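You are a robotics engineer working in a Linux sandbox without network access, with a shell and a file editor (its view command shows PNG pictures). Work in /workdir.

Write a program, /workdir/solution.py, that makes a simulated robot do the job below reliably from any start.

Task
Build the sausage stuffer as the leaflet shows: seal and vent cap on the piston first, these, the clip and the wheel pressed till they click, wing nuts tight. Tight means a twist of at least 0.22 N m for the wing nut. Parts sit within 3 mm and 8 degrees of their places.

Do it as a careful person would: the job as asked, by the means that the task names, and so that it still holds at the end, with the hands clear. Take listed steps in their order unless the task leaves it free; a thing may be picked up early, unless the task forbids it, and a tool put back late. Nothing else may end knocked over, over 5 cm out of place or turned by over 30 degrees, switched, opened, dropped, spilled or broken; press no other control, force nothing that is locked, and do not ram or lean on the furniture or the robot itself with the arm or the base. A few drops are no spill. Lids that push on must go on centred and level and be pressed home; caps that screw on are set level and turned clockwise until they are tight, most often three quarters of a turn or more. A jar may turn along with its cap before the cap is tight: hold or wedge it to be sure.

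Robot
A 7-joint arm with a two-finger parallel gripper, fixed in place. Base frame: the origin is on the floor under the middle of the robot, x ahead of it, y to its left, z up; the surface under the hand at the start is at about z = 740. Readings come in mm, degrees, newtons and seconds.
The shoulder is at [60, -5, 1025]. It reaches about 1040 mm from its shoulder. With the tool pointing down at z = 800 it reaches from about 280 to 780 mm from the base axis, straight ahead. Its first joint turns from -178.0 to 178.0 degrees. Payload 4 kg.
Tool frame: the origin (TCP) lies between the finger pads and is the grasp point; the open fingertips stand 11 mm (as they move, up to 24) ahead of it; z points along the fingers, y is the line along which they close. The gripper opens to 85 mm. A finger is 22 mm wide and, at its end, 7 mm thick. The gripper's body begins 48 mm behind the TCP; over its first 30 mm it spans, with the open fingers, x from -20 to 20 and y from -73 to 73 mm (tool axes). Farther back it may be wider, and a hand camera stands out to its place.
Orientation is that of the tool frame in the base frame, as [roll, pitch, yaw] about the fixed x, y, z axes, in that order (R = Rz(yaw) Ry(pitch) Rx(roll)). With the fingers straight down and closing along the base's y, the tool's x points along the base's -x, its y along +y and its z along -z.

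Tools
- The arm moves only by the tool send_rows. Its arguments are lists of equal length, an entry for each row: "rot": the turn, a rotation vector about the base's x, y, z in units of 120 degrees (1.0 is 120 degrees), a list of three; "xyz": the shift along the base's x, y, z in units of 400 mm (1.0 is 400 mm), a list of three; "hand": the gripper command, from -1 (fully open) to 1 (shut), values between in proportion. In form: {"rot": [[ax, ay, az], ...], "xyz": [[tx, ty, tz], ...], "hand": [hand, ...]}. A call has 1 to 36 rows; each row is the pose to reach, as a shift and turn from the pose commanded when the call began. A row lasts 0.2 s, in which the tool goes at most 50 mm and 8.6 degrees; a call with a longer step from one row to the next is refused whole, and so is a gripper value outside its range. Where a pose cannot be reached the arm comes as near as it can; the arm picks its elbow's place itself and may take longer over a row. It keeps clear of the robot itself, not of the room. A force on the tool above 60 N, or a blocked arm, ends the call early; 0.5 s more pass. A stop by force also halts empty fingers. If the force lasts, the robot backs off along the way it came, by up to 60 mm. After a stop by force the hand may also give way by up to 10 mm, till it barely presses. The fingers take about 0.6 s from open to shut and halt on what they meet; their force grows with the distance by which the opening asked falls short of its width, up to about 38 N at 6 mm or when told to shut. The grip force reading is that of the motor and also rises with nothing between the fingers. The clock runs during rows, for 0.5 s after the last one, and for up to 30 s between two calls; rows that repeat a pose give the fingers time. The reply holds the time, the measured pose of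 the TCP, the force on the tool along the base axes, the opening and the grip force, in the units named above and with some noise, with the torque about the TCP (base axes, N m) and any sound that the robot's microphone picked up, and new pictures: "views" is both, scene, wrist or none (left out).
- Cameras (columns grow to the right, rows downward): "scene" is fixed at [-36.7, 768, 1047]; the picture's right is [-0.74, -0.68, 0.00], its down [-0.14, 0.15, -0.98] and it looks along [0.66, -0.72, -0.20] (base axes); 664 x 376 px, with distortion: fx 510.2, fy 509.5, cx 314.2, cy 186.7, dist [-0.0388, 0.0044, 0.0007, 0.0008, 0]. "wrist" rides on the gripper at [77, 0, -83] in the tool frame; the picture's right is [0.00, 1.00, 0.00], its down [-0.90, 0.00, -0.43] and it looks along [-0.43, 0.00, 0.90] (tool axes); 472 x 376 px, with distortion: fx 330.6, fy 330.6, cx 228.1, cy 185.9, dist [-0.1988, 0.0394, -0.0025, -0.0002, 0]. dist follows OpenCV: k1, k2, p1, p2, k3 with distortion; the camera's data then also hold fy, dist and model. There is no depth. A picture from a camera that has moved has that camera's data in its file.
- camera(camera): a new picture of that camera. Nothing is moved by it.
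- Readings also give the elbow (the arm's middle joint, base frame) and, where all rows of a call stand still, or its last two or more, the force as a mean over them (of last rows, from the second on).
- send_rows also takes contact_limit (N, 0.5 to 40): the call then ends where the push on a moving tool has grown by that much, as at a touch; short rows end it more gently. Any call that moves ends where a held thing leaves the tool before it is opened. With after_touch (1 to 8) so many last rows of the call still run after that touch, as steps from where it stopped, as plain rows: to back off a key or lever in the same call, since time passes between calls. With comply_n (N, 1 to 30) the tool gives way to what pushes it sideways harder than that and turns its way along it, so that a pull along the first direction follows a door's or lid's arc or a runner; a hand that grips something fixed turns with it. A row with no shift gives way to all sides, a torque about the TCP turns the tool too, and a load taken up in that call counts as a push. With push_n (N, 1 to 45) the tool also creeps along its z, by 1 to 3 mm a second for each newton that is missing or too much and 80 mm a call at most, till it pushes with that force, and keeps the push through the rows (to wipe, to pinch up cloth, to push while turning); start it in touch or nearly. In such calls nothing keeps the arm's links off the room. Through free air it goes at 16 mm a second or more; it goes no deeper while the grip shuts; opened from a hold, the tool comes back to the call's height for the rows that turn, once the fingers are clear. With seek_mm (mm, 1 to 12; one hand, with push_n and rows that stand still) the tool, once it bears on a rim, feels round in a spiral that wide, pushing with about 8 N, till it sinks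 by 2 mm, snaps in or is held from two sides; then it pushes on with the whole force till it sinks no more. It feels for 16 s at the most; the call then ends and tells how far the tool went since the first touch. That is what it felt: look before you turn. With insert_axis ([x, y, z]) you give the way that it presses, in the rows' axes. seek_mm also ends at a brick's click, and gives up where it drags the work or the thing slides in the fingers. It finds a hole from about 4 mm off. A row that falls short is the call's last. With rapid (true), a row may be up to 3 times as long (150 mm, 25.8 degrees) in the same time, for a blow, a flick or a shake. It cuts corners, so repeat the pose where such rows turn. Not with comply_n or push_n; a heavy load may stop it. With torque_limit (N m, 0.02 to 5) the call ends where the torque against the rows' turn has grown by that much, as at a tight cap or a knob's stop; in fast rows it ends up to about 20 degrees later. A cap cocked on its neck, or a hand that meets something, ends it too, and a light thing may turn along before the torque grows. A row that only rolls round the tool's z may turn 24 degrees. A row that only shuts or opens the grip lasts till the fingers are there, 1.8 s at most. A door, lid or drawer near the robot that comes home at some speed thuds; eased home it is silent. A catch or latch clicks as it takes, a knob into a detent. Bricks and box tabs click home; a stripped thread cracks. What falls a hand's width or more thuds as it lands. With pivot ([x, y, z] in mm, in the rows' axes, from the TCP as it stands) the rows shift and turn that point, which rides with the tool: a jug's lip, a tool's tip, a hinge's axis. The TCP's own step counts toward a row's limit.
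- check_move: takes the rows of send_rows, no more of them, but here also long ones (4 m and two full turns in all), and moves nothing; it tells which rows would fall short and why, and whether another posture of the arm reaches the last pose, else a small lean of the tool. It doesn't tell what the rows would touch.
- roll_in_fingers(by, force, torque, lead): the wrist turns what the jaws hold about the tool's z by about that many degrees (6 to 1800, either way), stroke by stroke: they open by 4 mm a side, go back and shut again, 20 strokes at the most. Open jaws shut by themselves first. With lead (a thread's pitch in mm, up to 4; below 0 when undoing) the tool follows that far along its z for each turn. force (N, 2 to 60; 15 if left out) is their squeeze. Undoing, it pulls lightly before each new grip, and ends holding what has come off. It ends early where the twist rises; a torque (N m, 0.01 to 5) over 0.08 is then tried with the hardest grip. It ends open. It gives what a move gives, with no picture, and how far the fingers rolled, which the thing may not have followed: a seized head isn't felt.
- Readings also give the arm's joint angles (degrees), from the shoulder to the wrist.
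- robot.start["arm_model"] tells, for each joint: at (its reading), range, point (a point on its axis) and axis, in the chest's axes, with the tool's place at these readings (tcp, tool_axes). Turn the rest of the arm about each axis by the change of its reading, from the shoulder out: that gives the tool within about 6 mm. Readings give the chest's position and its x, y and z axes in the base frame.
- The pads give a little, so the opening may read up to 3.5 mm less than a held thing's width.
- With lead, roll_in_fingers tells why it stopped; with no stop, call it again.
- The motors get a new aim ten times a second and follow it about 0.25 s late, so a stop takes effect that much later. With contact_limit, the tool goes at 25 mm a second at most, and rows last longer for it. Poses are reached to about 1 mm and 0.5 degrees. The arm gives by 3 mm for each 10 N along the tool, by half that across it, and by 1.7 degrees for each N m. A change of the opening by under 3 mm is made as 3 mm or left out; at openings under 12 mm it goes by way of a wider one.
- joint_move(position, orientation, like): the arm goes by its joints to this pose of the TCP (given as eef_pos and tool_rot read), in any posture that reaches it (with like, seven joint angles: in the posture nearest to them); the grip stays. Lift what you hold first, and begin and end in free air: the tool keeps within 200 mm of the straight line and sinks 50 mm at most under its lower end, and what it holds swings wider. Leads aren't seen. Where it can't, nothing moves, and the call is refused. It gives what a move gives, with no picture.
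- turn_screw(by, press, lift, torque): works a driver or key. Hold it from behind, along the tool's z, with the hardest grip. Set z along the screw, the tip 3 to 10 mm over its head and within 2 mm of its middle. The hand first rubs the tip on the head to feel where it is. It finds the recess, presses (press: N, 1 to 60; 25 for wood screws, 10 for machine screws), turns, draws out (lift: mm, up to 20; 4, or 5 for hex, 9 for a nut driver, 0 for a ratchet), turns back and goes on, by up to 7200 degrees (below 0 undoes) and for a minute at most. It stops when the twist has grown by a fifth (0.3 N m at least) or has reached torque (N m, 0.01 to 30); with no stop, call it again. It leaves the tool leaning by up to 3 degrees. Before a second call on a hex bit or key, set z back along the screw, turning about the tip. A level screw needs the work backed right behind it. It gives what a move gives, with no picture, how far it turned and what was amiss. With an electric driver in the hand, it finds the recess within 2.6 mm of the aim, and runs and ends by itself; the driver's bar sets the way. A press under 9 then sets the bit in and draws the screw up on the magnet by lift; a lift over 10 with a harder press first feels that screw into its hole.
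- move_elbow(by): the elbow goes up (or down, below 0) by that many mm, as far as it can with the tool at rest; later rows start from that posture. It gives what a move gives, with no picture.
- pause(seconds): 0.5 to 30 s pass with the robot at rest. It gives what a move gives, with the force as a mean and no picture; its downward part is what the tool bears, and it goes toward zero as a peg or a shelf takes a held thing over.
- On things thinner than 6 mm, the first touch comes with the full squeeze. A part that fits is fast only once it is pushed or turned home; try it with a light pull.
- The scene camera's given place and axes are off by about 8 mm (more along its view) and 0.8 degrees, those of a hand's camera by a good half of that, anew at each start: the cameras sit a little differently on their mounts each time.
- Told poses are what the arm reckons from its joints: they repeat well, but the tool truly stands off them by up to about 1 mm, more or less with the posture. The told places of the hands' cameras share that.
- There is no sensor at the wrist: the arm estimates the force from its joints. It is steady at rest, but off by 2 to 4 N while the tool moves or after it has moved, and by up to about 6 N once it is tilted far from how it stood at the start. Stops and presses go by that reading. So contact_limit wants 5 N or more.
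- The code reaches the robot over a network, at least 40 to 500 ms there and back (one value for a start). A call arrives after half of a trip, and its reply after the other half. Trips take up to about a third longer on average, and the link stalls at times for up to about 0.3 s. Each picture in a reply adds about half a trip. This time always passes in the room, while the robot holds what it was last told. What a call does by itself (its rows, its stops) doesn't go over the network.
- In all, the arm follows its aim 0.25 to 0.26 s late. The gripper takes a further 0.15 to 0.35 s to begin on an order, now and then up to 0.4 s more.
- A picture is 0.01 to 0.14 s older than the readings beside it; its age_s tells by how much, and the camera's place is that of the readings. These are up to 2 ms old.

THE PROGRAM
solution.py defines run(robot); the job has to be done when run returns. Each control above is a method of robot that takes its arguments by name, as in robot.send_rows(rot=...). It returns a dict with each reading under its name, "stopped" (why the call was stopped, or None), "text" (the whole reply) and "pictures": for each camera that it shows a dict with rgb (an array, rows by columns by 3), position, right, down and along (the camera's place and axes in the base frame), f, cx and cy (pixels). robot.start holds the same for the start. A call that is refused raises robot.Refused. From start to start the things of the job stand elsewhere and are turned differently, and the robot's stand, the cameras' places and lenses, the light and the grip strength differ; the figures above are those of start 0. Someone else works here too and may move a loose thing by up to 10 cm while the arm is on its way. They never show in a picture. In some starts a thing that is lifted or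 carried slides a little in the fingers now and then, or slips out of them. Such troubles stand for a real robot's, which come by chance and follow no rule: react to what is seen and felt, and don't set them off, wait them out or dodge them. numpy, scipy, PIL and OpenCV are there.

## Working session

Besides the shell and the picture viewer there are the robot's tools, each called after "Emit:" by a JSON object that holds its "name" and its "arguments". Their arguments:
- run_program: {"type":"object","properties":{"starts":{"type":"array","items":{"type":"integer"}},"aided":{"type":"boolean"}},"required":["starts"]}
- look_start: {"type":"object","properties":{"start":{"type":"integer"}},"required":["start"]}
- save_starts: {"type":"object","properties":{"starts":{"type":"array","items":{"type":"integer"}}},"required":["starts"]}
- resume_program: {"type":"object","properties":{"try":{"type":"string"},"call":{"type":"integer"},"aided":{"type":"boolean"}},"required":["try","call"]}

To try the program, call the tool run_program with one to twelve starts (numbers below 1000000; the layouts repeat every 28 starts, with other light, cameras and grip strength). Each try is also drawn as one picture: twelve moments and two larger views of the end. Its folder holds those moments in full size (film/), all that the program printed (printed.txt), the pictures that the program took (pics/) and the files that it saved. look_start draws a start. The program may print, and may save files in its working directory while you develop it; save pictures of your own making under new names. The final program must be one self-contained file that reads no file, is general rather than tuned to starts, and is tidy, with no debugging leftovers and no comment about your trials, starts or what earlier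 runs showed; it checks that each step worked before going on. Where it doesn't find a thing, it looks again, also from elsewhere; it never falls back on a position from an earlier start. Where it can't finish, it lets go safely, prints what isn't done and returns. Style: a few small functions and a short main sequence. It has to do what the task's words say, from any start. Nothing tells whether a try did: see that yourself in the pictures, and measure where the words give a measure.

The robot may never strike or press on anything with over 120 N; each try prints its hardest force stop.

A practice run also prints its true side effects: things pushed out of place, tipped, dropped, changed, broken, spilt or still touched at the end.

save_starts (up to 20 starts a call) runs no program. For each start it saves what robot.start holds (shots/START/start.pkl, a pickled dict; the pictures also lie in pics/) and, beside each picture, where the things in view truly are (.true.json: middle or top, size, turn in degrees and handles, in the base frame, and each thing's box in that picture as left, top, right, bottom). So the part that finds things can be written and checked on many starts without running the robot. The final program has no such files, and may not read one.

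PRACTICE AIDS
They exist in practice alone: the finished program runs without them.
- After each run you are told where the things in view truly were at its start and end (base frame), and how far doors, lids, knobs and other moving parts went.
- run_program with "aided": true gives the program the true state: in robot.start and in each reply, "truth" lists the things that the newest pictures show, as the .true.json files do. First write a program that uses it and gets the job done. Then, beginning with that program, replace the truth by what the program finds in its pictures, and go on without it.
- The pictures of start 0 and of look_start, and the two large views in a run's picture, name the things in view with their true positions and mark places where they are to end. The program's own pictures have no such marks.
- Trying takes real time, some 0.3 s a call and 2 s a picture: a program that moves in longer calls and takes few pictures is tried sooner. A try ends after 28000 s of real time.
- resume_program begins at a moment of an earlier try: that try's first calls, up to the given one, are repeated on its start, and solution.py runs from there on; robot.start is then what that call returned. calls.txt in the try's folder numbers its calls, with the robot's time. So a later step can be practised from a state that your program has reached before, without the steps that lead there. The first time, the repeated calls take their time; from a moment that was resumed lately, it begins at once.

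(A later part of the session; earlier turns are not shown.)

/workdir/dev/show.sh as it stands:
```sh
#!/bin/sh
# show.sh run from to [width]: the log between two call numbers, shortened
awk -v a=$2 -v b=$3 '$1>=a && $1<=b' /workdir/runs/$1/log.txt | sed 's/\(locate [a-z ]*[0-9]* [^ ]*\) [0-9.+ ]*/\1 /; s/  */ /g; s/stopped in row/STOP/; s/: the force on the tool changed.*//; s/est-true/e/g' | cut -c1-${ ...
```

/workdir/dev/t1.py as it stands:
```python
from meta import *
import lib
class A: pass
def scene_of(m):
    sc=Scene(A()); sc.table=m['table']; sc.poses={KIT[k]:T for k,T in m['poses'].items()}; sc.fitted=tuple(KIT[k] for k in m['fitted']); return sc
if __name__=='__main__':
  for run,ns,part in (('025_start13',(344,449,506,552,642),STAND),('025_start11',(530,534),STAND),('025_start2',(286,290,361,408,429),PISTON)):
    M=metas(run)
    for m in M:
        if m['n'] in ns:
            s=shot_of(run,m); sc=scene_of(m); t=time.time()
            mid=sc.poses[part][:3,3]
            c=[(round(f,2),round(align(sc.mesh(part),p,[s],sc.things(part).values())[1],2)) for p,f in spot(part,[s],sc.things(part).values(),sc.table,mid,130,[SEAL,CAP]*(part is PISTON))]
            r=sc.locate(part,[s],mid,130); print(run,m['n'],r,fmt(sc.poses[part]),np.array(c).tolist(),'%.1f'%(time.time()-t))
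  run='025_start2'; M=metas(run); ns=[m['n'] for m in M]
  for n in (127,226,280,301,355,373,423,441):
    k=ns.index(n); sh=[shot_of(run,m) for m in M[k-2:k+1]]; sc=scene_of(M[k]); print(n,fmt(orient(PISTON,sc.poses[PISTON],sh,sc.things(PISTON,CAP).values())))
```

Emit:
{"name": "run_program", "arguments": {"starts": [5,9,17,18,19,20,21,22,23,24,25,26], "aided": true}}

```text
start 5: the program ran to its end; ended at 1467 s after 758 calls; force stops 0; side effects: none; picture: runs/033_start5/film.png
truly, at the start (base frame, mm): stuffer stand middle [642.0, 224.0, 824.0], turned -64.0 degrees; stuffer barrel middle [673.0, 435.0, 797.0], turned -150.0 degrees; stuffing nozzle middle [521.0, 303.0, 751.0], turned -57.0 degrees; stuffer piston middle [569.0, 49.0, 822.0], turned 44.0 degrees; stuffer crosshead middle [485.0, 107.0, 751.0], turned 30.0 degrees; nozzle clip middle [440.0, 414.0, 748.0], turned -132.0 degrees; piston seal middle [531.0, 453.0, 745.0], turned 34.0 degrees; vent cap middle [451.0, -5.0, 746.0], turned -66.0 degrees; wing nut middle [486.0, 398.0, 750.0], turned 131.0 degrees; wing nut middle [445.0, 225.0, 750.0], turned 84.0 degrees; hand wheel middle [661.0, -24.0, 752.0], turned 133.0 degrees
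truly, at the end (base frame, mm): stuffer stand middle [642.0, 224.0, 824.0], turned -64.0 degrees; stuffer barrel middle [646.0, 226.0, 811.0], turned -64.0 degrees; stuffing nozzle middle [572.0, 190.0, 771.0], turned -64.0 degrees; stuffer piston middle [650.0, 228.0, 841.0], turned -61.0 degrees; stuffer crosshead middle [651.0, 228.0, 893.0], turned -64.0 degrees; nozzle clip middle [600.0, 204.0, 788.0], turned -64.0 degrees; piston seal middle [650.0, 228.0, 773.0], turned -73.0 degrees; vent cap middle [660.0, 211.0, 787.0], turned -78.0 degrees; wing nut middle [623.0, 284.0, 906.0], turned 6.0 degrees; wing nut middle [677.0, 172.0, 906.0], turned 75.0 degrees; hand wheel middle [650.0, 228.0, 924.0], turned 97.0 degrees; leaflet middle [889.0, 233.0, 873.0], turned -89.0 degrees
Trying to fit the crosshead: it slipped out of the fingers.
The sausage stuffer is built.

start 9: the program ran to its end; ended at 1711 s after 902 calls; force stops 0; side effects: none; picture: runs/033_start9/film.png
truly, at the start (base frame, mm): stuffer stand middle [641.0, 300.0, 824.0], turned -89.0 degrees; stuffer barrel middle [736.0, 548.0, 797.0], turned -129.0 degrees; stuffing nozzle middle [542.0, 444.0, 751.0], turned -89.0 degrees; stuffer piston middle [566.0, 84.0, 822.0], turned -48.0 degrees; stuffer crosshead middle [481.0, 142.0, 751.0], turned -114.0 degrees; nozzle clip middle [451.0, 481.0, 748.0], turned 115.0 degrees; piston seal middle [491.0, 564.0, 745.0], turned 92.0 degrees; vent cap middle [770.0, 71.0, 746.0], turned 143.0 degrees; wing nut middle [455.0, 259.0, 750.0], turned 47.0 degrees; wing nut middle [398.0, 178.0, 750.0], turned -14.0 degrees; hand wheel middle [638.0, 31.0, 752.0], turned 48.0 degrees
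truly, at the end (base frame, mm): stuffer stand middle [613.0, 287.0, 824.0], turned -88.0 degrees; stuffer barrel middle [616.0, 288.0, 811.0], turned -89.0 degrees; stuffing nozzle middle [534.0, 285.0, 771.0], turned -88.0 degrees; stuffer piston middle [622.0, 289.0, 841.0], turned -91.0 degrees; stuffer crosshead middle [621.0, 288.0, 893.0], turned -88.0 degrees; nozzle clip middle [566.0, 286.0, 788.0], turned 91.0 degrees; piston seal middle [622.0, 289.0, 773.0], turned -31.0 degrees; vent cap middle [622.0, 269.0, 787.0], turned -121.0 degrees; wing nut middle [624.0, 226.0, 906.0], turned 105.0 degrees; wing nut middle [619.0, 350.0, 906.0], turned 109.0 degrees; hand wheel middle [622.0, 289.0, 924.0], turned -37.0 degrees; leaflet middle [889.0, 304.0, 873.0], turned -89.0 degrees
Trying to fit the vent cap: it is not on its seat.
The sausage stuffer is built.

start 17: the program ran to its end; ended at 1398 s after 748 calls; force stops 0; side effects: none; picture: runs/033_start17/film.png
truly, at the start (base frame, mm): stuffer stand middle [606.0, 194.0, 824.0], turned -89.0 degrees; stuffer barrel middle [634.0, 398.0, 797.0], turned -69.0 degrees; stuffing nozzle middle [411.0, 226.0, 751.0], turned -93.0 degrees; stuffer piston middle [650.0, -11.0, 822.0], turned -152.0 degrees; stuffer crosshead middle [437.0, 17.0, 751.0], turned -46.0 degrees; nozzle clip middle [395.0, 462.0, 748.0], turned -100.0 degrees; piston seal middle [483.0, 422.0, 745.0], turned -95.0 degrees; vent cap middle [358.0, 126.0, 746.0], turned -11.0 degrees; wing nut middle [475.0, 95.0, 750.0], turned -108.0 degrees; wing nut middle [391.0, 328.0, 750.0], turned 162.0 degrees; hand wheel middle [700.0, -118.0, 752.0], turned 58.0 degrees
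truly, at the end (base frame, mm): stuffer stand middle [606.0, 194.0, 824.0], turned -89.0 degrees; stuffer barrel middle [609.0, 194.0, 811.0], turned -90.0 degrees; stuffing nozzle middle [527.0, 193.0, 771.0], turned -89.0 degrees; stuffer piston middle [614.0, 193.0, 841.0], turned -89.0 degrees; stuffer crosshead middle [615.0, 193.0, 893.0], turned 91.0 degrees; nozzle clip middle [559.0, 193.0, 788.0], turned -90.0 degrees; piston seal middle [613.0, 194.0, 773.0], turned -80.0 degrees; vent cap middle [614.0, 174.0, 787.0], turned -68.0 degrees; wing nut middle [614.0, 256.0, 906.0], turned 101.0 degrees; wing nut middle [615.0, 132.0, 906.0], turned -94.0 degrees; hand wheel middle [614.0, 193.0, 924.0], turned 20.0 degrees; leaflet middle [853.0, 197.0, 873.0], turned -89.0 degrees
The sausage stuffer is built.

start 18: the program ran to its end; ended at 1888 s after 1075 calls; force stops 0; side effects: none; picture: runs/033_start18/film.png
truly, at the start (base frame, mm): stuffer stand middle [535.0, 335.0, 824.0], turned -89.0 degrees; stuffer barrel middle [582.0, 550.0, 797.0], turned 58.0 degrees; stuffing nozzle middle [380.0, 411.0, 751.0], turned -80.0 degrees; stuffer piston middle [576.0, 176.0, 822.0], turned -149.0 degrees; stuffer crosshead middle [404.0, 175.0, 751.0], turned -147.0 degrees; nozzle clip middle [327.0, 235.0, 748.0], turned 19.0 degrees; piston seal middle [437.0, 563.0, 745.0], turned -135.0 degrees; vent cap middle [358.0, 326.0, 746.0], turned 94.0 degrees; wing nut middle [504.0, -1.0, 750.0], turned -14.0 degrees; wing nut middle [390.0, 274.0, 750.0], turned -50.0 degrees; hand wheel middle [463.0, 55.0, 752.0], turned 52.0 degrees; yellow sprouting tier middle [395.0, -98.0, 761.0], turned 61.0 degrees; orange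 sprouting tier middle [571.0, -123.0, 761.0], turned 11.0 degrees
truly, at the end (base frame, mm): stuffer stand middle [535.0, 335.0, 824.0], turned -89.0 degrees; stuffer barrel middle [538.0, 334.0, 811.0], turned -88.0 degrees; stuffing nozzle middle [457.0, 333.0, 771.0], turned -89.0 degrees; stuffer piston middle [543.0, 335.0, 841.0], turned -89.0 degrees; stuffer crosshead middle [544.0, 335.0, 893.0], turned -89.0 degrees; nozzle clip middle [489.0, 334.0, 788.0], turned 91.0 degrees; piston seal middle [543.0, 335.0, 773.0], turned -140.0 degrees; vent cap middle [543.0, 315.0, 787.0], turned -61.0 degrees; wing nut middle [544.0, 397.0, 906.0], turned 84.0 degrees; wing nut middle [545.0, 273.0, 906.0], turned 97.0 degrees; hand wheel middle [550.0, 143.0, 752.0], turned 82.0 degrees; leaflet middle [783.0, 339.0, 873.0], turned -89.0 degrees; orange sprouting tier middle [571.0, -123.0, 761.0], turned 11.0 degrees; yellow sprouting tier middle [395.0, -98.0, 761.0], turned 61.0 degrees
Trying to fit the nozzle: the nozzle has shifted in the fingers.
Trying to fit the crosshead: it slipped out of the fingers.
Trying to fit the wheel: it slipped out of the fingers.
Trying to fit the wheel: the fingers missed the wheel.
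Trying to fit the wheel: the wheel is not where it was.
Trying to fit the wheel: the fingers missed the wheel.
Trying to fit the wheel: the fingers missed the wheel.
Trying to fit the wheel: the fingers missed the wheel.
Trying to fit the wheel: the wheel is not where it was.
Trying to fit the wheel: the fingers missed the wheel.
Not done: fit the wheel.

start 19: the program ran to its end; ended at 2619 s after 1099 calls; force stops 0; side effects: none; picture: runs/033_start19/film.png
truly, at the start (base frame, mm): stuffer stand middle [612.0, 243.0, 824.0], turned -80.0 degrees; stuffer barrel middle [644.0, 521.0, 797.0], turned 70.0 degrees; stuffing nozzle middle [425.0, 356.0, 751.0], turned -121.0 degrees; stuffer piston middle [582.0, 32.0, 822.0], turned -58.0 degrees; stuffer crosshead middle [407.0, 85.0, 751.0], turned 110.0 degrees; nozzle clip middle [413.0, 516.0, 748.0], turned -163.0 degrees; piston seal middle [519.0, 418.0, 745.0], turned 92.0 degrees; vent cap middle [545.0, 106.0, 746.0], turned -85.0 degrees; wing nut middle [376.0, 463.0, 750.0], turned -37.0 degrees; wing nut middle [411.0, 190.0, 750.0], turned -71.0 degrees; hand wheel middle [396.0, -51.0, 752.0], turned -16.0 degrees; yellow sprouting tier middle [466.0, -169.0, 761.0], turned 61.0 degrees
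truly, at the end (base frame, mm): stuffer stand middle [612.0, 243.0, 824.0], turned -80.0 degrees; stuffer barrel middle [616.0, 244.0, 811.0], turned -80.0 degrees; stuffing nozzle middle [535.0, 230.0, 771.0], turned -80.0 degrees; stuffer piston middle [621.0, 244.0, 841.0], turned -84.0 degrees; stuffer crosshead middle [622.0, 244.0, 893.0], turned -80.0 degrees; nozzle clip middle [566.0, 235.0, 788.0], turned 99.0 degrees; piston seal middle [621.0, 244.0, 773.0], turned 9.0 degrees; vent cap middle [623.0, 225.0, 787.0], turned 20.0 degrees; wing nut middle [610.0, 305.0, 906.0], turned -88.0 degrees; wing nut middle [632.0, 183.0, 906.0], turned -74.0 degrees; hand wheel middle [621.0, 244.0, 924.0], turned -103.0 degrees; leaflet middle [853.0, 268.0, 873.0], turned -89.0 degrees
Trying to fit the seal: it has not clicked.
Trying to fit the vent cap: the vent cap is not where it was.
Trying to fit the wheel: the wheel has shifted in the fingers.
Trying to fit the wheel: the wheel has shifted in the fingers.
Trying to fit the wheel: the wheel has shifted in the fingers.
Trying to fit the wheel: the wheel has shifted in the fingers.
The sausage stuffer is built.

start 20: the program ran to its end; ended at 1714 s after 876 calls; force stops 0; side effects: none; picture: runs/033_start20/film.png
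truly, at the start (base frame, mm): stuffer stand middle [630.0, 149.0, 824.0], turned -74.0 degrees; stuffer barrel middle [669.0, 354.0, 797.0], turned 131.0 degrees; stuffing nozzle middle [504.0, 273.0, 751.0], turned -73.0 degrees; stuffer piston middle [683.0, -1.0, 822.0], turned -149.0 degrees; stuffer crosshead middle [518.0, -67.0, 751.0], turned -77.0 degrees; nozzle clip middle [439.0, 318.0, 748.0], turned 53.0 degrees; piston seal middle [545.0, 397.0, 745.0], turned 51.0 degrees; vent cap middle [514.0, 54.0, 746.0], turned 50.0 degrees; wing nut middle [542.0, 19.0, 750.0], turned -40.0 degrees; wing nut middle [406.0, 363.0, 750.0], turned 176.0 degrees; hand wheel middle [765.0, -96.0, 752.0], turned 53.0 degrees; yellow sprouting tier middle [502.0, -275.0, 761.0], turned 61.0 degrees; wooden lid knob middle [454.0, -429.0, 754.0], turned -89.0 degrees; siphon cap middle [524.0, -413.0, 751.0], turned -89.0 degrees; siphon cap middle [525.0, -473.0, 751.0], turned -89.0 degrees; orange sprouting tier middle [677.0, -299.0, 761.0], turned 11.0 degrees
truly, at the end (base frame, mm): stuffer stand middle [630.0, 149.0, 824.0], turned -74.0 degrees; stuffer barrel middle [634.0, 150.0, 811.0], turned -73.0 degrees; stuffing nozzle middle [555.0, 127.0, 771.0], turned -74.0 degrees; stuffer piston middle [638.0, 152.0, 841.0], turned -75.0 degrees; stuffer crosshead middle [638.0, 152.0, 893.0], turned 106.0 degrees; nozzle clip middle [586.0, 135.0, 788.0], turned 106.0 degrees; piston seal middle [638.0, 152.0, 773.0], turned 109.0 degrees; vent cap middle [644.0, 133.0, 787.0], turned -86.0 degrees; wing nut middle [656.0, 92.0, 906.0], turned -81.0 degrees; wing nut middle [622.0, 211.0, 906.0], turned -95.0 degrees; hand wheel middle [638.0, 152.0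, 924.0], turned 41.0 degrees; leaflet middle [889.0, 162.0, 873.0], turned -89.0 degrees
Trying to fit the nozzle: the nozzle has shifted in the fingers.
Trying to fit the nozzle: it slipped out of the fingers.
The sausage stuffer is built.

start 21: the program ran to its end; ended at 1979 s after 1069 calls; force stops 0; side effects: none; picture: runs/033_start21/film.png
truly, at the start (base frame, mm): stuffer stand middle [617.0, 307.0, 824.0], turned -81.0 degrees; stuffer barrel middle [639.0, 579.0, 797.0], turned 147.0 degrees; stuffing nozzle middle [422.0, 441.0, 751.0], turned -100.0 degrees; stuffer piston middle [688.0, 62.0, 822.0], turned -162.0 degrees; stuffer crosshead middle [530.0, 170.0, 751.0], turned -33.0 degrees; nozzle clip middle [385.0, 324.0, 748.0], turned -57.0 degrees; piston seal middle [525.0, 494.0, 745.0], turned -54.0 degrees; vent cap middle [512.0, 102.0, 746.0], turned 70.0 degrees; wing nut middle [448.0, 276.0, 750.0], turned -8.0 degrees; wing nut middle [465.0, 84.0, 750.0], turned -33.0 degrees; hand wheel middle [381.0, 36.0, 752.0], turned 162.0 degrees
truly, at the end (base frame, mm): stuffer stand middle [604.0, 302.0, 824.0], turned -80.0 degrees; stuffer barrel middle [607.0, 302.0, 811.0], turned -79.0 degrees; stuffing nozzle middle [527.0, 288.0, 771.0], turned -80.0 degrees; stuffer piston middle [612.0, 303.0, 841.0], turned -79.0 degrees; stuffer crosshead middle [613.0, 303.0, 893.0], turned -80.0 degrees; nozzle clip middle [558.0, 294.0, 788.0], turned -80.0 degrees; piston seal middle [612.0, 303.0, 773.0], turned -28.0 degrees; vent cap middle [616.0, 284.0, 787.0], turned -69.0 degrees; wing nut middle [623.0, 243.0, 906.0], turned -96.0 degrees; wing nut middle [602.0, 365.0, 906.0], turned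 93.0 degrees; hand wheel middle [612.0, 303.0, 924.0], turned 76.0 degrees; leaflet middle [853.0, 339.0, 873.0], turned -89.0 degrees
Trying to fit the nozzle: the nozzle has shifted in the fingers.
Trying to fit the nozzle: it does not go in.
Trying to fit the piston: it slipped out of the fingers.
Trying to fit the wing nut: it slipped out of the fingers.
Trying to fit the wheel: the wheel has shifted in the fingers.
The sausage stuffer is built.

start 22: the program ran to its end; ended at 1657 s after 858 calls; force stops 0; side effects: none; picture: runs/033_start22/film.png
truly, at the start (base frame, mm): stuffer stand middle [590.0, 256.0, 824.0], turned -88.0 degrees; stuffer barrel middle [649.0, 497.0, 797.0], turned 78.0 degrees; stuffing nozzle middle [469.0, 364.0, 751.0], turned -81.0 degrees; stuffer piston middle [647.0, 105.0, 822.0], turned -149.0 degrees; stuffer crosshead middle [572.0, 12.0, 751.0], turned 126.0 degrees; nozzle clip middle [500.0, 450.0, 748.0], turned -48.0 degrees; piston seal middle [416.0, 516.0, 745.0], turned -3.0 degrees; vent cap middle [500.0, 102.0, 746.0], turned 38.0 degrees; wing nut middle [371.0, 193.0, 750.0], turned -144.0 degrees; wing nut middle [464.0, 131.0, 750.0], turned 8.0 degrees; hand wheel middle [391.0, -23.0, 752.0], turned -20.0 degrees; yellow sprouting tier middle [466.0, -169.0, 761.0], turned 61.0 degrees; orange sprouting tier middle [641.0, -194.0, 761.0], turned 11.0 degrees; siphon cap middle [488.0, -308.0, 751.0], turned -89.0 degrees; wooden lid knob middle [418.0, -324.0, 754.0], turned -89.0 degrees
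truly, at the end (base frame, mm): stuffer stand middle [591.0, 255.0, 824.0], turned -89.0 degrees; stuffer barrel middle [594.0, 255.0, 811.0], turned -89.0 degrees; stuffing nozzle middle [512.0, 253.0, 771.0], turned -89.0 degrees; stuffer piston middle [599.0, 256.0, 841.0], turned -89.0 degrees; stuffer crosshead middle [561.0, 4.0, 751.0], turned 123.0 degrees; nozzle clip middle [544.0, 254.0, 788.0], turned -89.0 degrees; piston seal middle [599.0, 256.0, 773.0], turned 56.0 degrees; vent cap middle [599.0, 236.0, 787.0], turned -89.0 degrees; wing nut middle [383.0, 171.0, 747.0], turned -156.0 degrees; wing nut middle [601.0, 193.0, 906.0], turned -46.0 degrees; hand wheel middle [391.0, -23.0, 752.0], turned -20.0 degrees; leaflet middle [854.0, 268.0, 873.0], turned -89.0 degrees
Trying to fit the crosshead: it slipped out of the fingers.
Trying to fit the crosshead: it slipped out of the fingers.
Trying to fit the wing nut: it slipped out of the fingers.
Trying to fit the wing nut: the fingers missed it.
Trying to fit the wing nut: the wing nut is not where it was.
Trying to fit the wing nut: the fingers missed it.
Trying to fit the wing nut: the fingers missed it.
Trying to fit the wing nut: the fingers missed it.
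Trying to fit the wing nut: the fingers missed it.
Trying to fit the wing nut: the fingers missed it.
Not done: fit the wing nut, fit the wheel.

start 23: the program ran to its end; ended at 1594 s after 782 calls; force stops 0; side effects: none; picture: runs/033_start23/film.png
truly, at the start (base frame, mm): stuffer stand middle [538.0, 252.0, 824.0], turned -125.0 degrees; stuffer barrel middle [572.0, 460.0, 797.0], turned -50.0 degrees; stuffing nozzle middle [387.0, 412.0, 751.0], turned -75.0 degrees; stuffer piston middle [567.0, 51.0, 822.0], turned -76.0 degrees; stuffer crosshead middle [394.0, 75.0, 751.0], turned -40.0 degrees; nozzle clip middle [374.0, 279.0, 748.0], turned -16.0 degrees; piston seal middle [349.0, 505.0, 745.0], turned 124.0 degrees; vent cap middle [479.0, 79.0, 746.0], turned -95.0 degrees; wing nut middle [327.0, 45.0, 750.0], turned 66.0 degrees; wing nut middle [357.0, -3.0, 750.0], turned -68.0 degrees; hand wheel middle [493.0, -34.0, 752.0], turned 163.0 degrees; yellow sprouting tier middle [395.0, -169.0, 761.0], turned 61.0 degrees; orange sprouting tier middle [571.0, -193.0, 761.0], turned 11.0 degrees; leaflet middle [783.0, 268.0, 873.0], turned -89.0 degrees
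truly, at the end (base frame, mm): stuffer stand middle [538.0, 252.0, 824.0], turned -125.0 degrees; stuffer barrel middle [540.0, 250.0, 811.0], turned -126.0 degrees; stuffing nozzle middle [474.0, 297.0, 771.0], turned -125.0 degrees; stuffer piston middle [544.0, 246.0, 841.0], turned -125.0 degrees; stuffer crosshead middle [545.0, 246.0, 893.0], turned 55.0 degrees; nozzle clip middle [500.0, 278.0, 788.0], turned -125.0 degrees; piston seal middle [544.0, 246.0, 773.0], turned 10.0 degrees; vent cap middle [533.0, 230.0, 787.0], turned -119.0 degrees; wing nut middle [510.0, 196.0, 906.0], turned 94.0 degrees; wing nut middle [581.0, 297.0, 906.0], turned -83.0 degrees; hand wheel middle [544.0, 246.0, 924.0], turned 104.0 degrees; leaflet middle [783.0, 268.0, 873.0], turned -89.0 degrees
The sausage stuffer is built.

start 24: the program ran to its end; ended at 1962 s after 872 calls; force stops 0; side effects: none; picture: runs/033_start24/film.png
truly, at the start (base frame, mm): stuffer stand middle [598.0, 252.0, 824.0], turned -97.0 degrees; stuffer barrel middle [591.0, 475.0, 797.0], turned -50.0 degrees; stuffing nozzle middle [441.0, 330.0, 751.0], turned -51.0 degrees; stuffer piston middle [704.0, 19.0, 822.0], turned -136.0 degrees; stuffer crosshead middle [454.0, 176.0, 751.0], turned 123.0 degrees; nozzle clip middle [523.0, 409.0, 748.0], turned -164.0 degrees; piston seal middle [484.0, 526.0, 745.0], turned 86.0 degrees; vent cap middle [513.0, -54.0, 746.0], turned 30.0 degrees; wing nut middle [381.0, 146.0, 750.0], turned -51.0 degrees; wing nut middle [409.0, 73.0, 750.0], turned -69.0 degrees; hand wheel middle [526.0, 41.0, 752.0], turned -167.0 degrees
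truly, at the end (base frame, mm): stuffer stand middle [598.0, 252.0, 824.0], turned -97.0 degrees; stuffer barrel middle [601.0, 252.0, 811.0], turned -97.0 degrees; stuffing nozzle middle [520.0, 260.0, 771.0], turned -97.0 degrees; stuffer piston middle [606.0, 251.0, 841.0], turned -98.0 degrees; stuffer crosshead middle [606.0, 250.0, 893.0], turned -97.0 degrees; nozzle clip middle [552.0, 257.0, 788.0], turned -97.0 degrees; piston seal middle [606.0, 251.0, 773.0], turned 91.0 degrees; vent cap middle [604.0, 231.0, 787.0], turned -102.0 degrees; wing nut middle [600.0, 189.0, 906.0], turned 100.0 degrees; wing nut middle [614.0, 312.0, 906.0], turned 110.0 degrees; hand wheel middle [606.0, 251.0, 924.0], turned -125.0 degrees; leaflet middle [853.0, 268.0, 873.0], turned -89.0 degrees
Trying to fit the clip: the clip is not where it was.
The sausage stuffer is built.

start 25: the program ran to its end; ended at 800 s after 447 calls; force stops 0; side effects: none; picture: runs/033_start25/film.png
truly, at the start (base frame, mm): stuffer stand middle [712.0, 229.0, 824.0], turned -89.0 degrees; stuffer barrel middle [778.0, 442.0, 797.0], turned -58.0 degrees; stuffing nozzle middle [569.0, 324.0, 751.0], turned -97.0 degrees; stuffer piston middle [518.0, 187.0, 822.0], turned -28.0 degrees; stuffer crosshead middle [579.0, 55.0, 751.0], turned 46.0 degrees; nozzle clip middle [496.0, 491.0, 748.0], turned 93.0 degrees; piston seal middle [620.0, 460.0, 745.0], turned 74.0 degrees; vent cap middle [499.0, 362.0, 746.0], turned 167.0 degrees; wing nut middle [671.0, 377.0, 750.0], turned -116.0 degrees; wing nut middle [459.0, 33.0, 750.0], turned 51.0 degrees; hand wheel middle [772.0, -58.0, 752.0], turned 46.0 degrees
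truly, at the end (base frame, mm): stuffer stand middle [712.0, 229.0, 824.0], turned -89.0 degrees; stuffer barrel middle [778.0, 442.0, 797.0], turned -58.0 degrees; stuffing nozzle middle [569.0, 324.0, 751.0], turned -97.0 degrees; stuffer piston middle [502.0, 177.0, 822.0], turned -22.0 degrees; stuffer crosshead middle [579.0, 55.0, 751.0], turned 46.0 degrees; nozzle clip middle [496.0, 491.0, 748.0], turned 93.0 degrees; piston seal middle [605.0, 468.0, 745.0], turned 71.0 degrees; vent cap middle [499.0, 362.0, 746.0], turned 167.0 degrees; wing nut middle [671.0, 377.0, 750.0], turned -116.0 degrees; wing nut middle [459.0, 33.0, 750.0], turned 51.0 degrees; hand wheel middle [772.0, -58.0, 752.0], turned 46.0 degrees; yellow sprouting tier middle [572.0, -205.0, 761.0], turned 61.0 degrees
Trying to fit the seal: it slipped out of the fingers.
Trying to fit the seal: it has not clicked.
Trying to fit the seal: it has not clicked.
Trying to fit the seal: it has not clicked.
Trying to fit the seal: it has not clicked.
Trying to fit the seal: it has not clicked.
Trying to fit the seal: it has not clicked.
Trying to fit the seal: it has not clicked.
Not done: fit the seal, fit the vent cap, bring the stand within reach, fit the barrel, fit the nozzle, fit the clip, fit the piston, fit the crosshead, fit the wing nut, fit the wing nut, fit the wheel.

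start 26: the program ran to its end; ended at 1506 s after 790 calls; force stops 0; side effects: none; picture: runs/033_start26/film.png
truly, at the start (base frame, mm): stuffer stand middle [570.0, 300.0, 824.0], turned -89.0 degrees; stuffer barrel middle [591.0, 490.0, 797.0], turned -57.0 degrees; stuffing nozzle middle [427.0, 413.0, 751.0], turned -110.0 degrees; stuffer piston middle [598.0, 112.0, 822.0], turned -136.0 degrees; stuffer crosshead middle [480.0, 113.0, 751.0], turned -132.0 degrees; nozzle clip middle [361.0, 498.0, 748.0], turned 38.0 degrees; piston seal middle [501.0, 567.0, 745.0], turned -25.0 degrees; vent cap middle [576.0, 20.0, 746.0], turned -162.0 degrees; wing nut middle [363.0, 310.0, 750.0], turned 101.0 degrees; wing nut middle [359.0, 84.0, 750.0], turned 71.0 degrees; hand wheel middle [706.0, 20.0, 752.0], turned 103.0 degrees
truly, at the end (base frame, mm): stuffer stand middle [571.0, 300.0, 824.0], turned -89.0 degrees; stuffer barrel middle [574.0, 299.0, 811.0], turned -89.0 degrees; stuffing nozzle middle [492.0, 299.0, 771.0], turned -89.0 degrees; stuffer piston middle [579.0, 299.0, 841.0], turned -88.0 degrees; stuffer crosshead middle [580.0, 300.0, 893.0], turned -89.0 degrees; nozzle clip middle [524.0, 299.0, 788.0], turned -89.0 degrees; piston seal middle [579.0, 299.0, 773.0], turned -53.0 degrees; vent cap middle [580.0, 280.0, 787.0], turned -76.0 degrees; wing nut middle [581.0, 238.0, 906.0], turned 101.0 degrees; wing nut middle [578.0, 362.0, 906.0], turned -79.0 degrees; hand wheel middle [579.0, 299.0, 924.0], turned 22.0 degrees; leaflet middle [818.0, 303.0, 873.0], turned -89.0 degrees
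The sausage stuffer is built.
```

```bash
cd /workdir; grep -n "=====\|TROUBLE" runs/033_start25/log.txt | head -20; dev/show.sh 033_start25 60 150 | head -80
```

```text
1:   0      0 ===== find the parts cpu 0
26:  49    103 ===== fit the seal cpu 33
41:  84    168    TROUBLE it slipped out of the fingers
64: 133    255   TROUBLE it has not clicked
88: 185    344   TROUBLE it has not clicked
111: 240    437   TROUBLE it has not clicked
134: 289    524   TROUBLE it has not clicked
158: 343    617   TROUBLE it has not clicked
185: 398    712   TROUBLE it has not clicked
208: 445    797   TROUBLE it has not clicked
209: 445    797 ===== get clear cpu 55
 65 132 align piston d (-0.2 -0.4 0.0 0.0 0.0 -3.4) m 0.67 [518.8 187.3 740.0 | 0.0 0.0 -6.9] e (0.8 0.3 0.0) yaw -7/-28 tilt 0
 65 132 align piston d (0.0 0.0 0.0 0.0 0.0 -0.4) m 0.67 [518.9 187.3 740.0 | 0.0 0.0 -28.3] e (0.9 0.3 0.0) yaw -28/-28 tilt 0
 65 132 find seal
 71 146 locate seal 0.82+0.71 [621.0 459.6 740.0 | 0.0 0.0 0.3] e (1.0 -0.4 -0.2) yaw 0/74 tilt 0
 71 146 pick seal grip(5)
 71 146 take seal grip(5)
 77 158 align seal d (-0.2 0.4 0.0 0.0 0.0 0.9) m 0.80 [620.9 460.0 740.0 | 0.0 0.0 1.1] e (0.9 -0.0 -0.2) yaw 1/74 tilt 0
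 83 167 insert seal [0.0 0.0 9.0 | 0.0 0.0 -30.0]
 84 168 . [590.4 475.1 919.6 | 180.0 -49.8 46.1] F (-3.7 0.8 -0.5) Tz -0.39 gap 0.0 STOP 5: the held thing left the tool; th 
 84 168 TROUBLE it slipped out of the fingers
 84 168 recover
 85 170 mount seal 1
 85 170 find piston
 90 179 locate piston 0.77+0.79 [518.7 187.3 740.0 | 0.0 0.0 3.1] e (0.7 0.3 0.0) yaw 3/-28 tilt 0
 102 201 align piston d (0.0 -0.0 0.0 0.0 0.0 7.2) m 0.69 [518.7 187.2 740.0 | 0.0 0.0 10.3] e (0.7 0.2 0.0) yaw 10/-28 tilt 0
 102 201 align piston d (-0.0 -0.0 0.0 0.0 0.0 -0.1) m 0.69 [518.7 187.2 740.0 | 0.0 0.0 -28.8] e (0.7 0.2 0.0) yaw -29/-28 tilt 0
 102 201 confirm seal [0.0 0.0 9.0 | 0.0 0.0 -30.0]
 103 201 align seal d (-0.2 -0.2 -8.6 -0.1 0.4 0.4) m 0.40 [518.5 187.0 748.9 | -0.4 0.1 -58.5] e (-86.5 -281.0 8.7) yaw -58/71 tilt 0
 110 218 align seal d (-0.5 -0.7 -1.9 0.2 -0.2 0.2) m 0.42 [518.2 186.5 755.6 | 0.3 0.1 -58.6] e (-86.8 -281.5 15.3) yaw -59/71 tilt 0
 114 225 align seal d (0.1 -0.2 -16.5 0.1 -0.0 0.3) m 0.71 [518.8 187.0 741.0 | 0.1 0.1 -58.5] e (-86.2 -281.0 0.8) yaw -59/71 tilt 0
 114 225 -> 1
 114 225 tamp seal
 121 238 align piston d (-0.2 -0.2 0.0 0.0 0.0 0.0) m 0.53 [518.5 187.0 740.0 | 0.0 0.0 -28.8] e (0.5 0.0 0.0) yaw -29/-28 tilt 0
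 124 242 lower 13
 125 244 . [510.0 191.9 774.2 | -179.7 -56.1 -28.8] F (-5.1 2.4 -0.7) Tz 0.05 gap 59.3 
 125 244 bear 34 (-3.8 2.7 -0.7)
 126 245 . [509.9 191.7 769.9 | -179.7 -56.1 -28.8] F (-5.2 1.5 1.0) Tz 0.09 gap 59.3 
 127 247 . [510.0 192.1 769.1 | -179.8 -56.4 -28.7] F (-5.0 3.3 4.4) Tz 0.04 gap 59.3 
 128 248 . [510.0 192.0 768.9 | -179.8 -56.7 -28.8] F (-6.7 3.1 12.4) Tz 0.03 gap 59.7 
 129 250 . [512.1 191.5 766.4 | 179.2 -56.7 -27.7] F (-4.5 2.6 19.1) Tz -0.10 gap 69.5 
 130 251 . [511.1 193.9 767.5 | 178.3 -57.0 -27.0] F (-5.4 5.0 27.0) Tz -0.02 gap 64.4 
 131 252 . [511.1 194.0 767.4 | 178.4 -57.3 -27.2] F (-5.6 3.4 33.5) Tz -0.12 gap 64.4 
 133 255 TROUBLE it has not clicked
 133 255 recover
 135 258 mount seal 2
 135 258 find piston
 141 269 locate piston 0.79+0.50 [516.2 185.0 740.0 | 0.0 0.0 2.0] e (1.2 0.0 0.0) yaw 2/-29 tilt 0
```

```bash
cd /workdir; grep -n "=====\|TROUBLE" runs/033_start22/log.txt | tail -22 | head -12; dev/show.sh 033_start22 430 620 | grep -v "^ *[0-9]* [0-9]* \. .*[0-9] $" | head -70
```

```text
1:   0      0 ===== find the parts cpu 0
24:  50    121 ===== fit the seal cpu 33
61: 120    250 ===== fit the vent cap cpu 37
118: 268    525 ===== bring the stand within reach cpu 45
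120: 268    525 ===== fit the barrel cpu 46
160: 352    696 ===== fit the nozzle cpu 54
197: 403    776 ===== fit the clip cpu 55
226: 437    833 ===== fit the piston cpu 56
258: 487    933 ===== fit the crosshead cpu 58
269: 505    965    TROUBLE it slipped out of the fingers
288: 532   1014    TROUBLE it slipped out of the fingers
297: 541   1028 ===== fit the wing nut cpu 63
 431 826 . [537.4 253.9 804.2 | -179.6 -35.7 1.2] F (-3.8 0.9 19.1) Tz -0.26 gap 52.0 snap 
 431 826 bear 1 (-0.4 1.5 -1.9)
 434 830 release
 436 833 confirm clip [0.0 -55.5 39.0 | 0.0 0.0 180.0]
 437 833 align clip d (0.5 -0.1 -1.0 0.0 0.1 -0.6) m 0.81 [544.2 253.7 778.0 | 0.1 -0.0 91.0] e (0.2 -0.3 -1.9) yaw 91/-89 tilt 0
 437 833 -> 1
 437 833 ===== fit the piston cpu 56
 437 833 mount piston 0
 437 833 fit piston
 437 833 fetch piston
 437 833 find piston
 442 844 locate piston 0.71+0.66 [645.7 105.8 740.0 | 0.0 0.0 -4.0] e (-0.3 -0.2 0.0) yaw -4/-152 tilt 0
 454 867 align piston d (-0.1 -0.1 0.0 0.0 0.0 12.8) m 0.60 [645.6 105.7 740.0 | 0.0 0.0 8.7] e (-0.4 -0.3 0.0) yaw 9/-152 tilt 0
 454 867 align piston d (-0.0 -0.0 0.0 0.0 0.0 -1.0) m 0.62 [645.5 105.7 740.0 | 0.0 0.0 -151.2] e (-0.5 -0.3 0.0) yaw -151/-152 tilt 0
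 454 867 pick piston grip(12)
 454 867 take piston grip(12)
 461 882 align piston d (-0.1 0.2 0.0 0.0 0.0 -0.0) m 0.73 [645.4 105.9 740.0 | 0.0 0.0 -151.3] e (-0.6 -0.1 0.0) yaw -151/-152 tilt 0
 467 892 insert piston [0.0 0.0 19.0 | 0.0 0.0 0.0]
 472 900 align piston d (-0.2 0.2 1.0 0.0 0.2 -0.2) m 0.74 [598.7 255.3 882.2 | -0.3 0.1 -88.6] e (0.2 -0.9 1.2) yaw -89/-89 tilt 0
 472 900 SIGHT piston px 0.4 old e (0.0 -1.0 0.2) yaw -88/-89 tilt 0 fit e (-0.1 -0.8 0.2) yaw -88/-89 tilt 0
 472 900 align stand d (-0.1 1.1 0.0 0.0 0.0 0.0) m 0.69 [599.0 256.4 740.0 | 0.0 0.0 -88.4] e (-0.3 0.1 1.6) yaw -88/-88 tilt 0
 476 906 lower 127
 478 921 . [597.3 254.9 909.2 | 180.0 -15.1 46.6] F (-1.7 -0.5 1.5) Tz 0.05 gap 12.0 STOP 31
 478 921 bear 8 (0.0 0.0 -1.8)
 480 924 IN piston (-0.2 0.6 -0.1 0.1 -0.1 -0.0)
 480 924 bear 15 (0.0 0.0 -1.8)
 482 927 bear 1 (0.0 0.0 -1.8)
 484 930 release
 486 933 confirm piston [0.0 0.0 19.0 | 0.0 0.0 0.0]
 487 933 align piston d (-0.9 -0.1 0.1 -0.2 0.2 -0.8) m 0.69 [598.1 256.3 759.1 | -0.2 -0.2 -89.1] e (0.4 -0.4 0.1) yaw -89/-88 tilt 0
 487 933 -> 1
 487 933 ===== fit the crosshead cpu 58
 487 933 mount crosshead 0
 487 933 fit crosshead
 487 933 fetch crosshead
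 487 933 find crosshead
 492 941 locate crosshead 0.70+0.77 [572.0 11.8 740.0 | 0.0 0.0 -53.9] e (-0.0 -0.2 0.0) yaw -54/126 tilt 0
 492 941 pick crosshead grip(28)
 492 941 take crosshead grip(28)
 498 953 align crosshead d (-0.0 -0.2 0.0 0.0 0.0 0.0) m 0.76 [572.0 11.6 740.0 | 0.0 0.0 -53.9] e (-0.0 -0.4 0.0) yaw -54/126 tilt 0
 504 963 insert crosshead [0.0 0.0 142.0 | 0.0 0.0 180.0]
 505 965 . [572.3 11.1 869.7 | 179.8 0.3 -54.2] F (-0.5 0.3 -0.5) Tz -0.09 gap 19.2 STOP 4: the held thing left the tool; th 
 505 965 TROUBLE it slipped out of the fingers
 505 965 recover
 506 966 mount crosshead 1
 506 966 find stand
 510 974 locate stand 0.62+0.36 [598.7 256.1 740.0 | 0.0 0.0 -88.7] e (-0.6 -0.1 1.6) yaw -89/-88 tilt 0
 510 974 confirm crosshead [0.0 0.0 142.0 | 0.0 0.0 180.0]
 511 974 align crosshead d (-0.1 0.3 -1.4 -0.1 -0.0 -0.1) m 0.32 [598.6 256.5 880.6 | -0.0 0.1 91.2] e (30.6 248.5 140.6) yaw 91/123 tilt 0
 514 979 align crosshead d (-0.2 -0.7 -9.5 -0.1 0.0 0.1) m 0.34 [598.5 255.4 872.5 | 0.0 0.1 91.4] e (30.5 247.4 132.5) yaw 91/123 tilt 0
 518 986 align crosshead d (0.0 0.2 -8.0 0.2 0.1 0.1) m 0.31 [598.7 256.4 874.0 | 0.1 -0.2 91.5] e (30.7 248.3 134.0) yaw 91/123 tilt 0
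 518 986 -> 
 518 986 fit crosshead
 518 986 fetch crosshead
 518 986 find crosshead
 522 993 locate crosshead 0.71+0.80 [567.9 8.0 740.0 | 0.0 0.0 123.4] e (-0.1 -0.0 0.0) yaw 123/123 tilt 0
 522 993 pick crosshead grip(28)
 522 993 take crosshead grip(28)
 528 1005 align crosshead d (0.1 0.1 0.0 0.0 0.0 -0.1) m 0.78 [568.0 8.1 740.0 | 0.0 0.0 123.3] e (0.0 0.1 0.0) yaw 123/123 tilt 0
 531 1012 insert crosshead [0.0 0.0 142.0 | 0.0 0.0 0.0]
 532 1014 . [568.3 8.6 894.9 | -179.7 -0.3 -56.7] F (1.3 0.5 0.9) Tz -0.10 gap 17.5 STOP 4: the held thing left the tool; th 
 532 1014 TROUBLE it slipped out of the fingers
 532 1014 recover
 533 1015 mount crosshead 2
 533 1015 find stand
 537 1022 locate stand 0.62+0.37 [598.4 255.8 740.0 | 0.0 0.0 -88.6] e (-0.9 -0.4 1.6) yaw -89/-88 tilt 0
 537 1022 confirm crosshead [0.0 0.0 142.0 | 0.0 0.0 0.0]
 538 1022 align crosshead d (0.0 0.4 -1.2 -0.1 -0.0 -0.4) m 0.33 [598.4 256.2 880.8 | 0.0 -0.1 -89.0] e (37.4 252.2 140.8) yaw -89/123 tilt 0
 541 1028 align crosshead d (0.2 -0.7 -10.2 0.0 0.0 0.2) m 0.38 [598.6 255.1 871.8 | -0.0 0.0 -88.4] e (37.6 251.1 131.8) yaw -88/123 tilt 0
 541 1028 -> 1
```

```bash
cd /workdir; grep -n "=====\|TROUBLE" runs/033_start18/log.txt | tail -11 | head -5; awk '/===== fit the wheel/{f=1} f' runs/033_start18/log.txt | sed 's/  */ /g' | cut -c1-170 | head -48
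```

```text
436: 730   1292 ===== fit the wing nut cpu 66
527: 844   1559 ===== fit the wheel cpu 67
538: 860   1592    TROUBLE it slipped out of the fingers
556: 891   1634      TROUBLE the fingers missed the wheel
574: 918   1670      TROUBLE the wheel is not where it was
 844 1559 ===== fit the wheel cpu 67
 844 1559 mount wheel 0
 844 1559 fit wheel
 844 1559 fetch wheel
 844 1559 find wheel
 849 1568 locate wheel 0.85+0.62 0.30 0.23 [462.9 54.3 740.0 | 0.0 0.0 1.3] est-true (-0.1 -0.7 0.5) yaw 1/52 tilt 0
 849 1568 pick wheel grip(56)
 849 1568 take wheel grip(56)
 854 1581 align wheel d (0.5 -0.2 0.0 0.0 0.0 -2.0) m 0.49 [463.4 54.1 740.0 | 0.0 0.0 -0.7] est-true (0.4 -0.9 0.5) yaw -1/52 tilt 0
 858 1588 insert wheel [0.0 0.0 171.0 | 0.0 0.0 90.0]
 860 1592 . [506.3 120.9 981.0 | 179.9 0.3 74.6] F (-0.5 1.4 0.7) Tz -0.03 gap 48.4 thud the held thing left the tool; the commanded pose i 
 860 1592 TROUBLE it slipped out of the fingers
 860 1592 recover
 860 1592 mount wheel 1
 860 1592 find stand
 864 1598 locate stand 0.57+0.33 0.57+0.65 0.39 0.38 [543.8 334.5 740.0 | 0.0 0.0 -89.3] est-true (-0.5 -0.6 1.6) yaw -89/-89 tilt 0
 864 1598 confirm wheel [0.0 0.0 171.0 | 0.0 0.0 90.0]
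 865 1598 align wheel d (-0.2 -0.2 -1.0 0.1 -0.1 0.6) m 0.19 [543.5 334.3 910.0 | 0.1 -0.1 1.2] est-true (4.5 186.3 170.5) yaw 1/78 tilt 180
 868 1602 align wheel d (-0.1 0.1 1.5 -0.0 -0.0 -0.4) m 0.15 [543.7 334.6 912.5 | -0.0 -0.0 0.2] est-true (4.7 186.7 173.0) yaw 0/78 tilt 180
 872 1608 align wheel d (0.3 0.0 -0.9 -0.0 0.1 -0.7) m 0.27 [544.0 334.5 910.1 | -0.0 0.1 -0.1] est-true (5.0 186.5 170.6) yaw -0/78 tilt 180
 872 1608 -> 
 872 1608 fit wheel
 872 1608 fetch wheel
 872 1608 find wheel
 876 1614 locate wheel 0.86+0.34 0.23 0.22 NOT FOUND
 880 1618 locate wheel 0.88+0.50 0.25 0.22 [537.5 146.6 740.0 | 0.0 0.0 -1.0] est-true (-1.5 -1.4 0.5) yaw -1/78 tilt 180
 880 1618 pick wheel grip(56)
 880 1618 take wheel grip(56)
 884 1624 align wheel d (7.6 3.7 0.0 0.0 0.0 3.9) m 0.38 [545.1 150.3 740.0 | 0.0 0.0 3.0] est-true (6.1 2.3 0.5) yaw 3/78 tilt 180
 891 1634 TROUBLE the fingers missed the wheel
 891 1634 recover
 894 1638 mount wheel 2
 894 1638 find stand
 898 1643 locate stand 0.57+0.32 0.57+0.65 0.39 0.37 [544.0 334.8 740.0 | 0.0 0.0 -89.4] est-true (-0.3 -0.3 1.6) yaw -89/-89 tilt 0
 898 1643 confirm wheel [0.0 0.0 171.0 | 0.0 0.0 90.0]
 899 1643 align wheel d (-0.1 0.1 0.1 -0.0 -0.0 0.5) m 0.21 [543.9 334.9 911.1 | -0.0 -0.0 1.1] est-true (5.9 184.9 171.6) yaw 1/77 tilt 180
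 902 1647 align wheel d (0.4 0.1 1.5 -0.0 0.1 -0.7) m 0.16 [544.4 334.9 912.5 | -0.0 0.1 -0.1] est-true (6.4 184.9 173.0) yaw -0/77 tilt 180
 906 1653 align wheel d (0.1 0.1 -0.4 -0.0 0.0 -0.4) m 0.28 [544.1 334.9 910.6 | -0.0 0.0 0.2] est-true (6.1 184.9 171.1) yaw 0/77 tilt 180
 906 1653 -> 
 906 1653 fit wheel
 906 1653 fetch wheel
 906 1653 find wheel
 910 1659 locate wheel 0.84+0.33 0.26 0.26 NOT FOUND
 914 1663 locate wheel 0.84+0.46 0.28 0.26 [536.6 149.4 740.0 | 0.0 0.0 -7.2] est-true (-1.4 -0.6 0.5) yaw -7/77 tilt 180
 914 1663 pick wheel grip(56)
 914 1663 take wheel grip(56)
 918 1670 align wheel d (6.7 5.8 0.0 0.0 0.0 4.5) m 0.29 [543.3 155.2 740.0 | 0.0 0.0 -2.8] est-true (5.3 5.2 0.5) yaw -3/77 tilt 180
 918 1670 TROUBLE the wheel is not where it was
```

```bash
cd /workdir/dev; cat t4.py | head -30; cat dbg.py | head -40; cat drop.py; ls ../runs | tr '\n' ' ' | cut -c1-1500
```

```text
from t1 import *
import collections,re
R=collections.defaultdict(list)
for run in sorted(os.path.basename(d) for d in glob.glob('/workdir/runs/02[57]_*')):
    M=metas(run); L=open('/workdir/runs/%s/log.txt'%run).read().split('\n')
    for i,l in enumerate(L):
        if ' confirm ' not in l: continue
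        j=i+1
        while ' align ' in L[j]:
            n=int(L[j][:4]); m=next(m for m in M if m['n']==n); s=shot_of(run,m); sc=scene_of(m)
            nm=l.split('confirm ')[1].split(' [')[0]; part=next(p for p in KIT if p.name+(str(NUTS.index(p)) if p in NUTS else '')==nm)
            oth=sc.things(part).values(); p0=sc.poses[part]
            p,mm=align(sc.mesh(part),p0,[s],oth,(1,1,5,1,1,5))
            f=s.fill(s.coloured(part.colour,sc.table),part.mesh,p,oth)
            R[part.name].append('%.2f/%.2f/%+.0f'%(mm,f,p[2,3]-p0[2,3])); j+=1
for k,v in R.items(): print(k,' '.join(v))


# ======== development helpers
import pickle, time, json, sys
TRUE_NAME={'stand':'stuffer stand','piston':'stuffer piston','seal':'piston seal','vent cap':'vent cap','barrel':'stuffer barrel','nozzle':'stuffing nozzle','clip':'nozzle clip','crosshead':'stuffer crosshead','wing nut':'wing nut','wheel':'hand wheel'}
def true_poses(T):
    out={}
    for p in KIT:
        c=[t for t in T if t['name']==TRUE_NAME[p.name]]
        if p in NUTS: c=sorted(c,key=lambda t:t['centre'][1])[NUTS.index(p):]
        if not c: continue
        t=c[0]; off={'stand':9,'barrel':5.5,'nozzle':33.7}.get(p.name,0)
        out[p]=frame((*t['centre'][:2],TABLE),(0,0,t['yaw']))@frame((0,off,0))@p.rest
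    return out
def true_clutter(T):
    H=np.full(CELLS,TABLE,np.float32)
    for t in T:
        if t['name']=='stuffer stand':
            x,y=(np.array(t['centre'][:2])-CORNER).astype(int); H[x+150:x+300,y-215:y+215]=1005
        elif t['name'] not in TRUE_NAME.values() and t['name']!='leaflet':
            x,y=(np.array(t['centre'][:2])-CORNER).astype(int); r=int(max(t['size'][:2])/2); H[x-r:x+r,max(0,y-r):max(0,y+r)]=t['foot_top_z'][1]
    return H
def fmt(T): return '[%.1f %.1f %.1f | %.1f %.1f %.1f]'%(*T[:3,3],*Rotation.from_matrix(T[:3,:3]).as_euler('xyz',degrees=True))
def vec(v,n=1): return '('+' '.join('%.*f'%(n,x) for x in v)+')'
def overlay(shot,things,others=(),scale=2):
    im=(255*(shot.picture['rgb'][:,:,::-1]/255.)**.75).astype(np.uint8); im=cv2.resize(im,None,fx=scale,fy=scale,interpolation=cv2.INTER_CUBIC)
    things=list(things)
    for k,(m,T) in enumerate(things):
        for u in shot.edges(m,T,list(others))[1]: cv2.circle(im,tuple(np.round((u+.5)*scale-.5).astype(int)),0,(255,255,0),2 if scale>2 else 1)
    return im
def tile(ims,cols,f='/workdir/tmp/a.png'):
    H=max(i.shape[0] for i in ims);W=max(i.shape[1] for i in ims)
    ims=[np.pad(i,((0,H-i.shape[0]+2),(0,W-i.shape[1]+2),(0,0))) for i in ims]
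    while len(ims)%cols: ims.append(np.zeros_like(ims[0]))
    cv2.imwrite(f,np.vstack([np.hstack(ims[i:i+cols]) for i in range(0,len(ims),cols)]))


# ======== drop experiment
def run(robot):
    f=Fitter(robot); sc=f.scene; arm=f.arm; rng=np.random.default_rng(int(abs(robot.start['truth'][0]['centre'][0])*7+robot.start['truth'][1]['centre'][1]*3+5000))
    truth=lambda: robot.camera(camera='scene')['truth']
    T=robot.start['truth']; sc.poses=true_poses(T); sc.clutter=true_clutter(T)
    sc.refine=lambda *a,**k: None; sc.shoot=lambda: None
    for part in [SEAL,CAP,NUTS[0],NUTS[1],CLIP,WHEEL,NOZZLE,CROSSHEAD,PISTON,BARREL]:
        if part not in sc.poses: continue
        try:
            room=sc.room(part); costs=room.gripping(part,sc.poses[part],part.grips)
            if costs.min()>=BLOCKED: print(part.name,'blocked'); continue
            f.pick(part,part.grips[costs.argmin()]); arm.rise()
            h=rng.choice([60,130,205]); moving=rng.random()<.5
            pt=next(room.spots(part,sc.poses[STAND][:3,3]))
            goal=sc.poses[part].copy(); goal[:2,3]=pt[:2]
            if strain(goal@inv(f.held),cruising(goal@inv(f.held)))>1: goal=sc.poses[part]
            arm.travel(up(goal@inv(f.held),h)); arm.load=None; f.part=None
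            at=(arm.pose@f.held)[:3,3]
            if moving:
                a=rng.uniform(0,6.3); d=np.array([np.cos(a),np.sin(a),0,0,0,0])
                arm.shift(-d*70); hands=[1-2*arm.opening/OPEN]*1+[1-2*min(85,arm.gap+20)/OPEN]*5
                arm.note(robot.send_rows(xyz=[(d[:3]*25*(k+1)/400).tolist() for k in range(6)],rot=[[0,0,0]]*6,hand=hands)); arm.opening=min(85,arm.gap)
            else: arm.grip(arm.gap+20)
            robot.pause(seconds=3); arm.rise()
            c=[t for t in truth() if t['name']==TRUE_NAME[part.name]]
            if not c: print('DROP',part.name,h,moving,'unseen'); del sc.poses[part]; continue
            t=min(c,key=lambda t:norm(at[:2]-t['centre'][:2]))
            print('DROP',part.name,h,'moving' if moving else 'still','dist %.0f'%norm(at[:2]-t['centre'][:2]),'tilt',t['tilt'],'z',t['foot_top_z'],t['centre'])
            sc.poses[part]=frame((*t['centre'][:2],TABLE),(0,0,t['yaw']))@part.rest
        except (Trouble,robot.Refused) as e:
            print(part.name,e); arm.load=f.part=None; arm.grip(arm.gap+10); arm.rise()
002_start1 004_start11 005_start24 006_start4 007_start4 008_start4 009_start9 010_start9 011_start2 012_start2 013_start2 014_start2 014_start30 015_start30 016_start30 017_start30 018_start28 018_start29 018_start31 019_start33 019_start34 019_start36 019_start38 019_start41 019_start42 019_start45 019_start48 019_start53 019_start55 020_start100 020_start101 020_start102 020_start103 020_start104 020_start105 020_start106 020_start107 020_start108 020_start109 021_start4 022_start4 023_start0 023_start1 023_start11 024_start0 025_start0 025_start1 025_start11 025_start13 025_start2 025_start4 026_start11 027_start10 027_start12 027_start13 027_start14 027_start15 027_start16 027_start2 027_start3 027_start5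 027_start6 027_start7 027_start8 028_start0 028_start1 028_start10 028_start11 028_start3 028_start4 028_start7 028_start8 029_start12 029_start14 029_start16 029_start17 029_start18 029_start19 029_start20 029_start21 029_start22 029_start5 029_start6 029_start9 030_start0 031_start0 032_start12 033_start17 033_start18 033_start19 033_start20 033_start21 033_start22 033_start23 033_start24 033_start25 033_start26 033_start5 033_start9 
```

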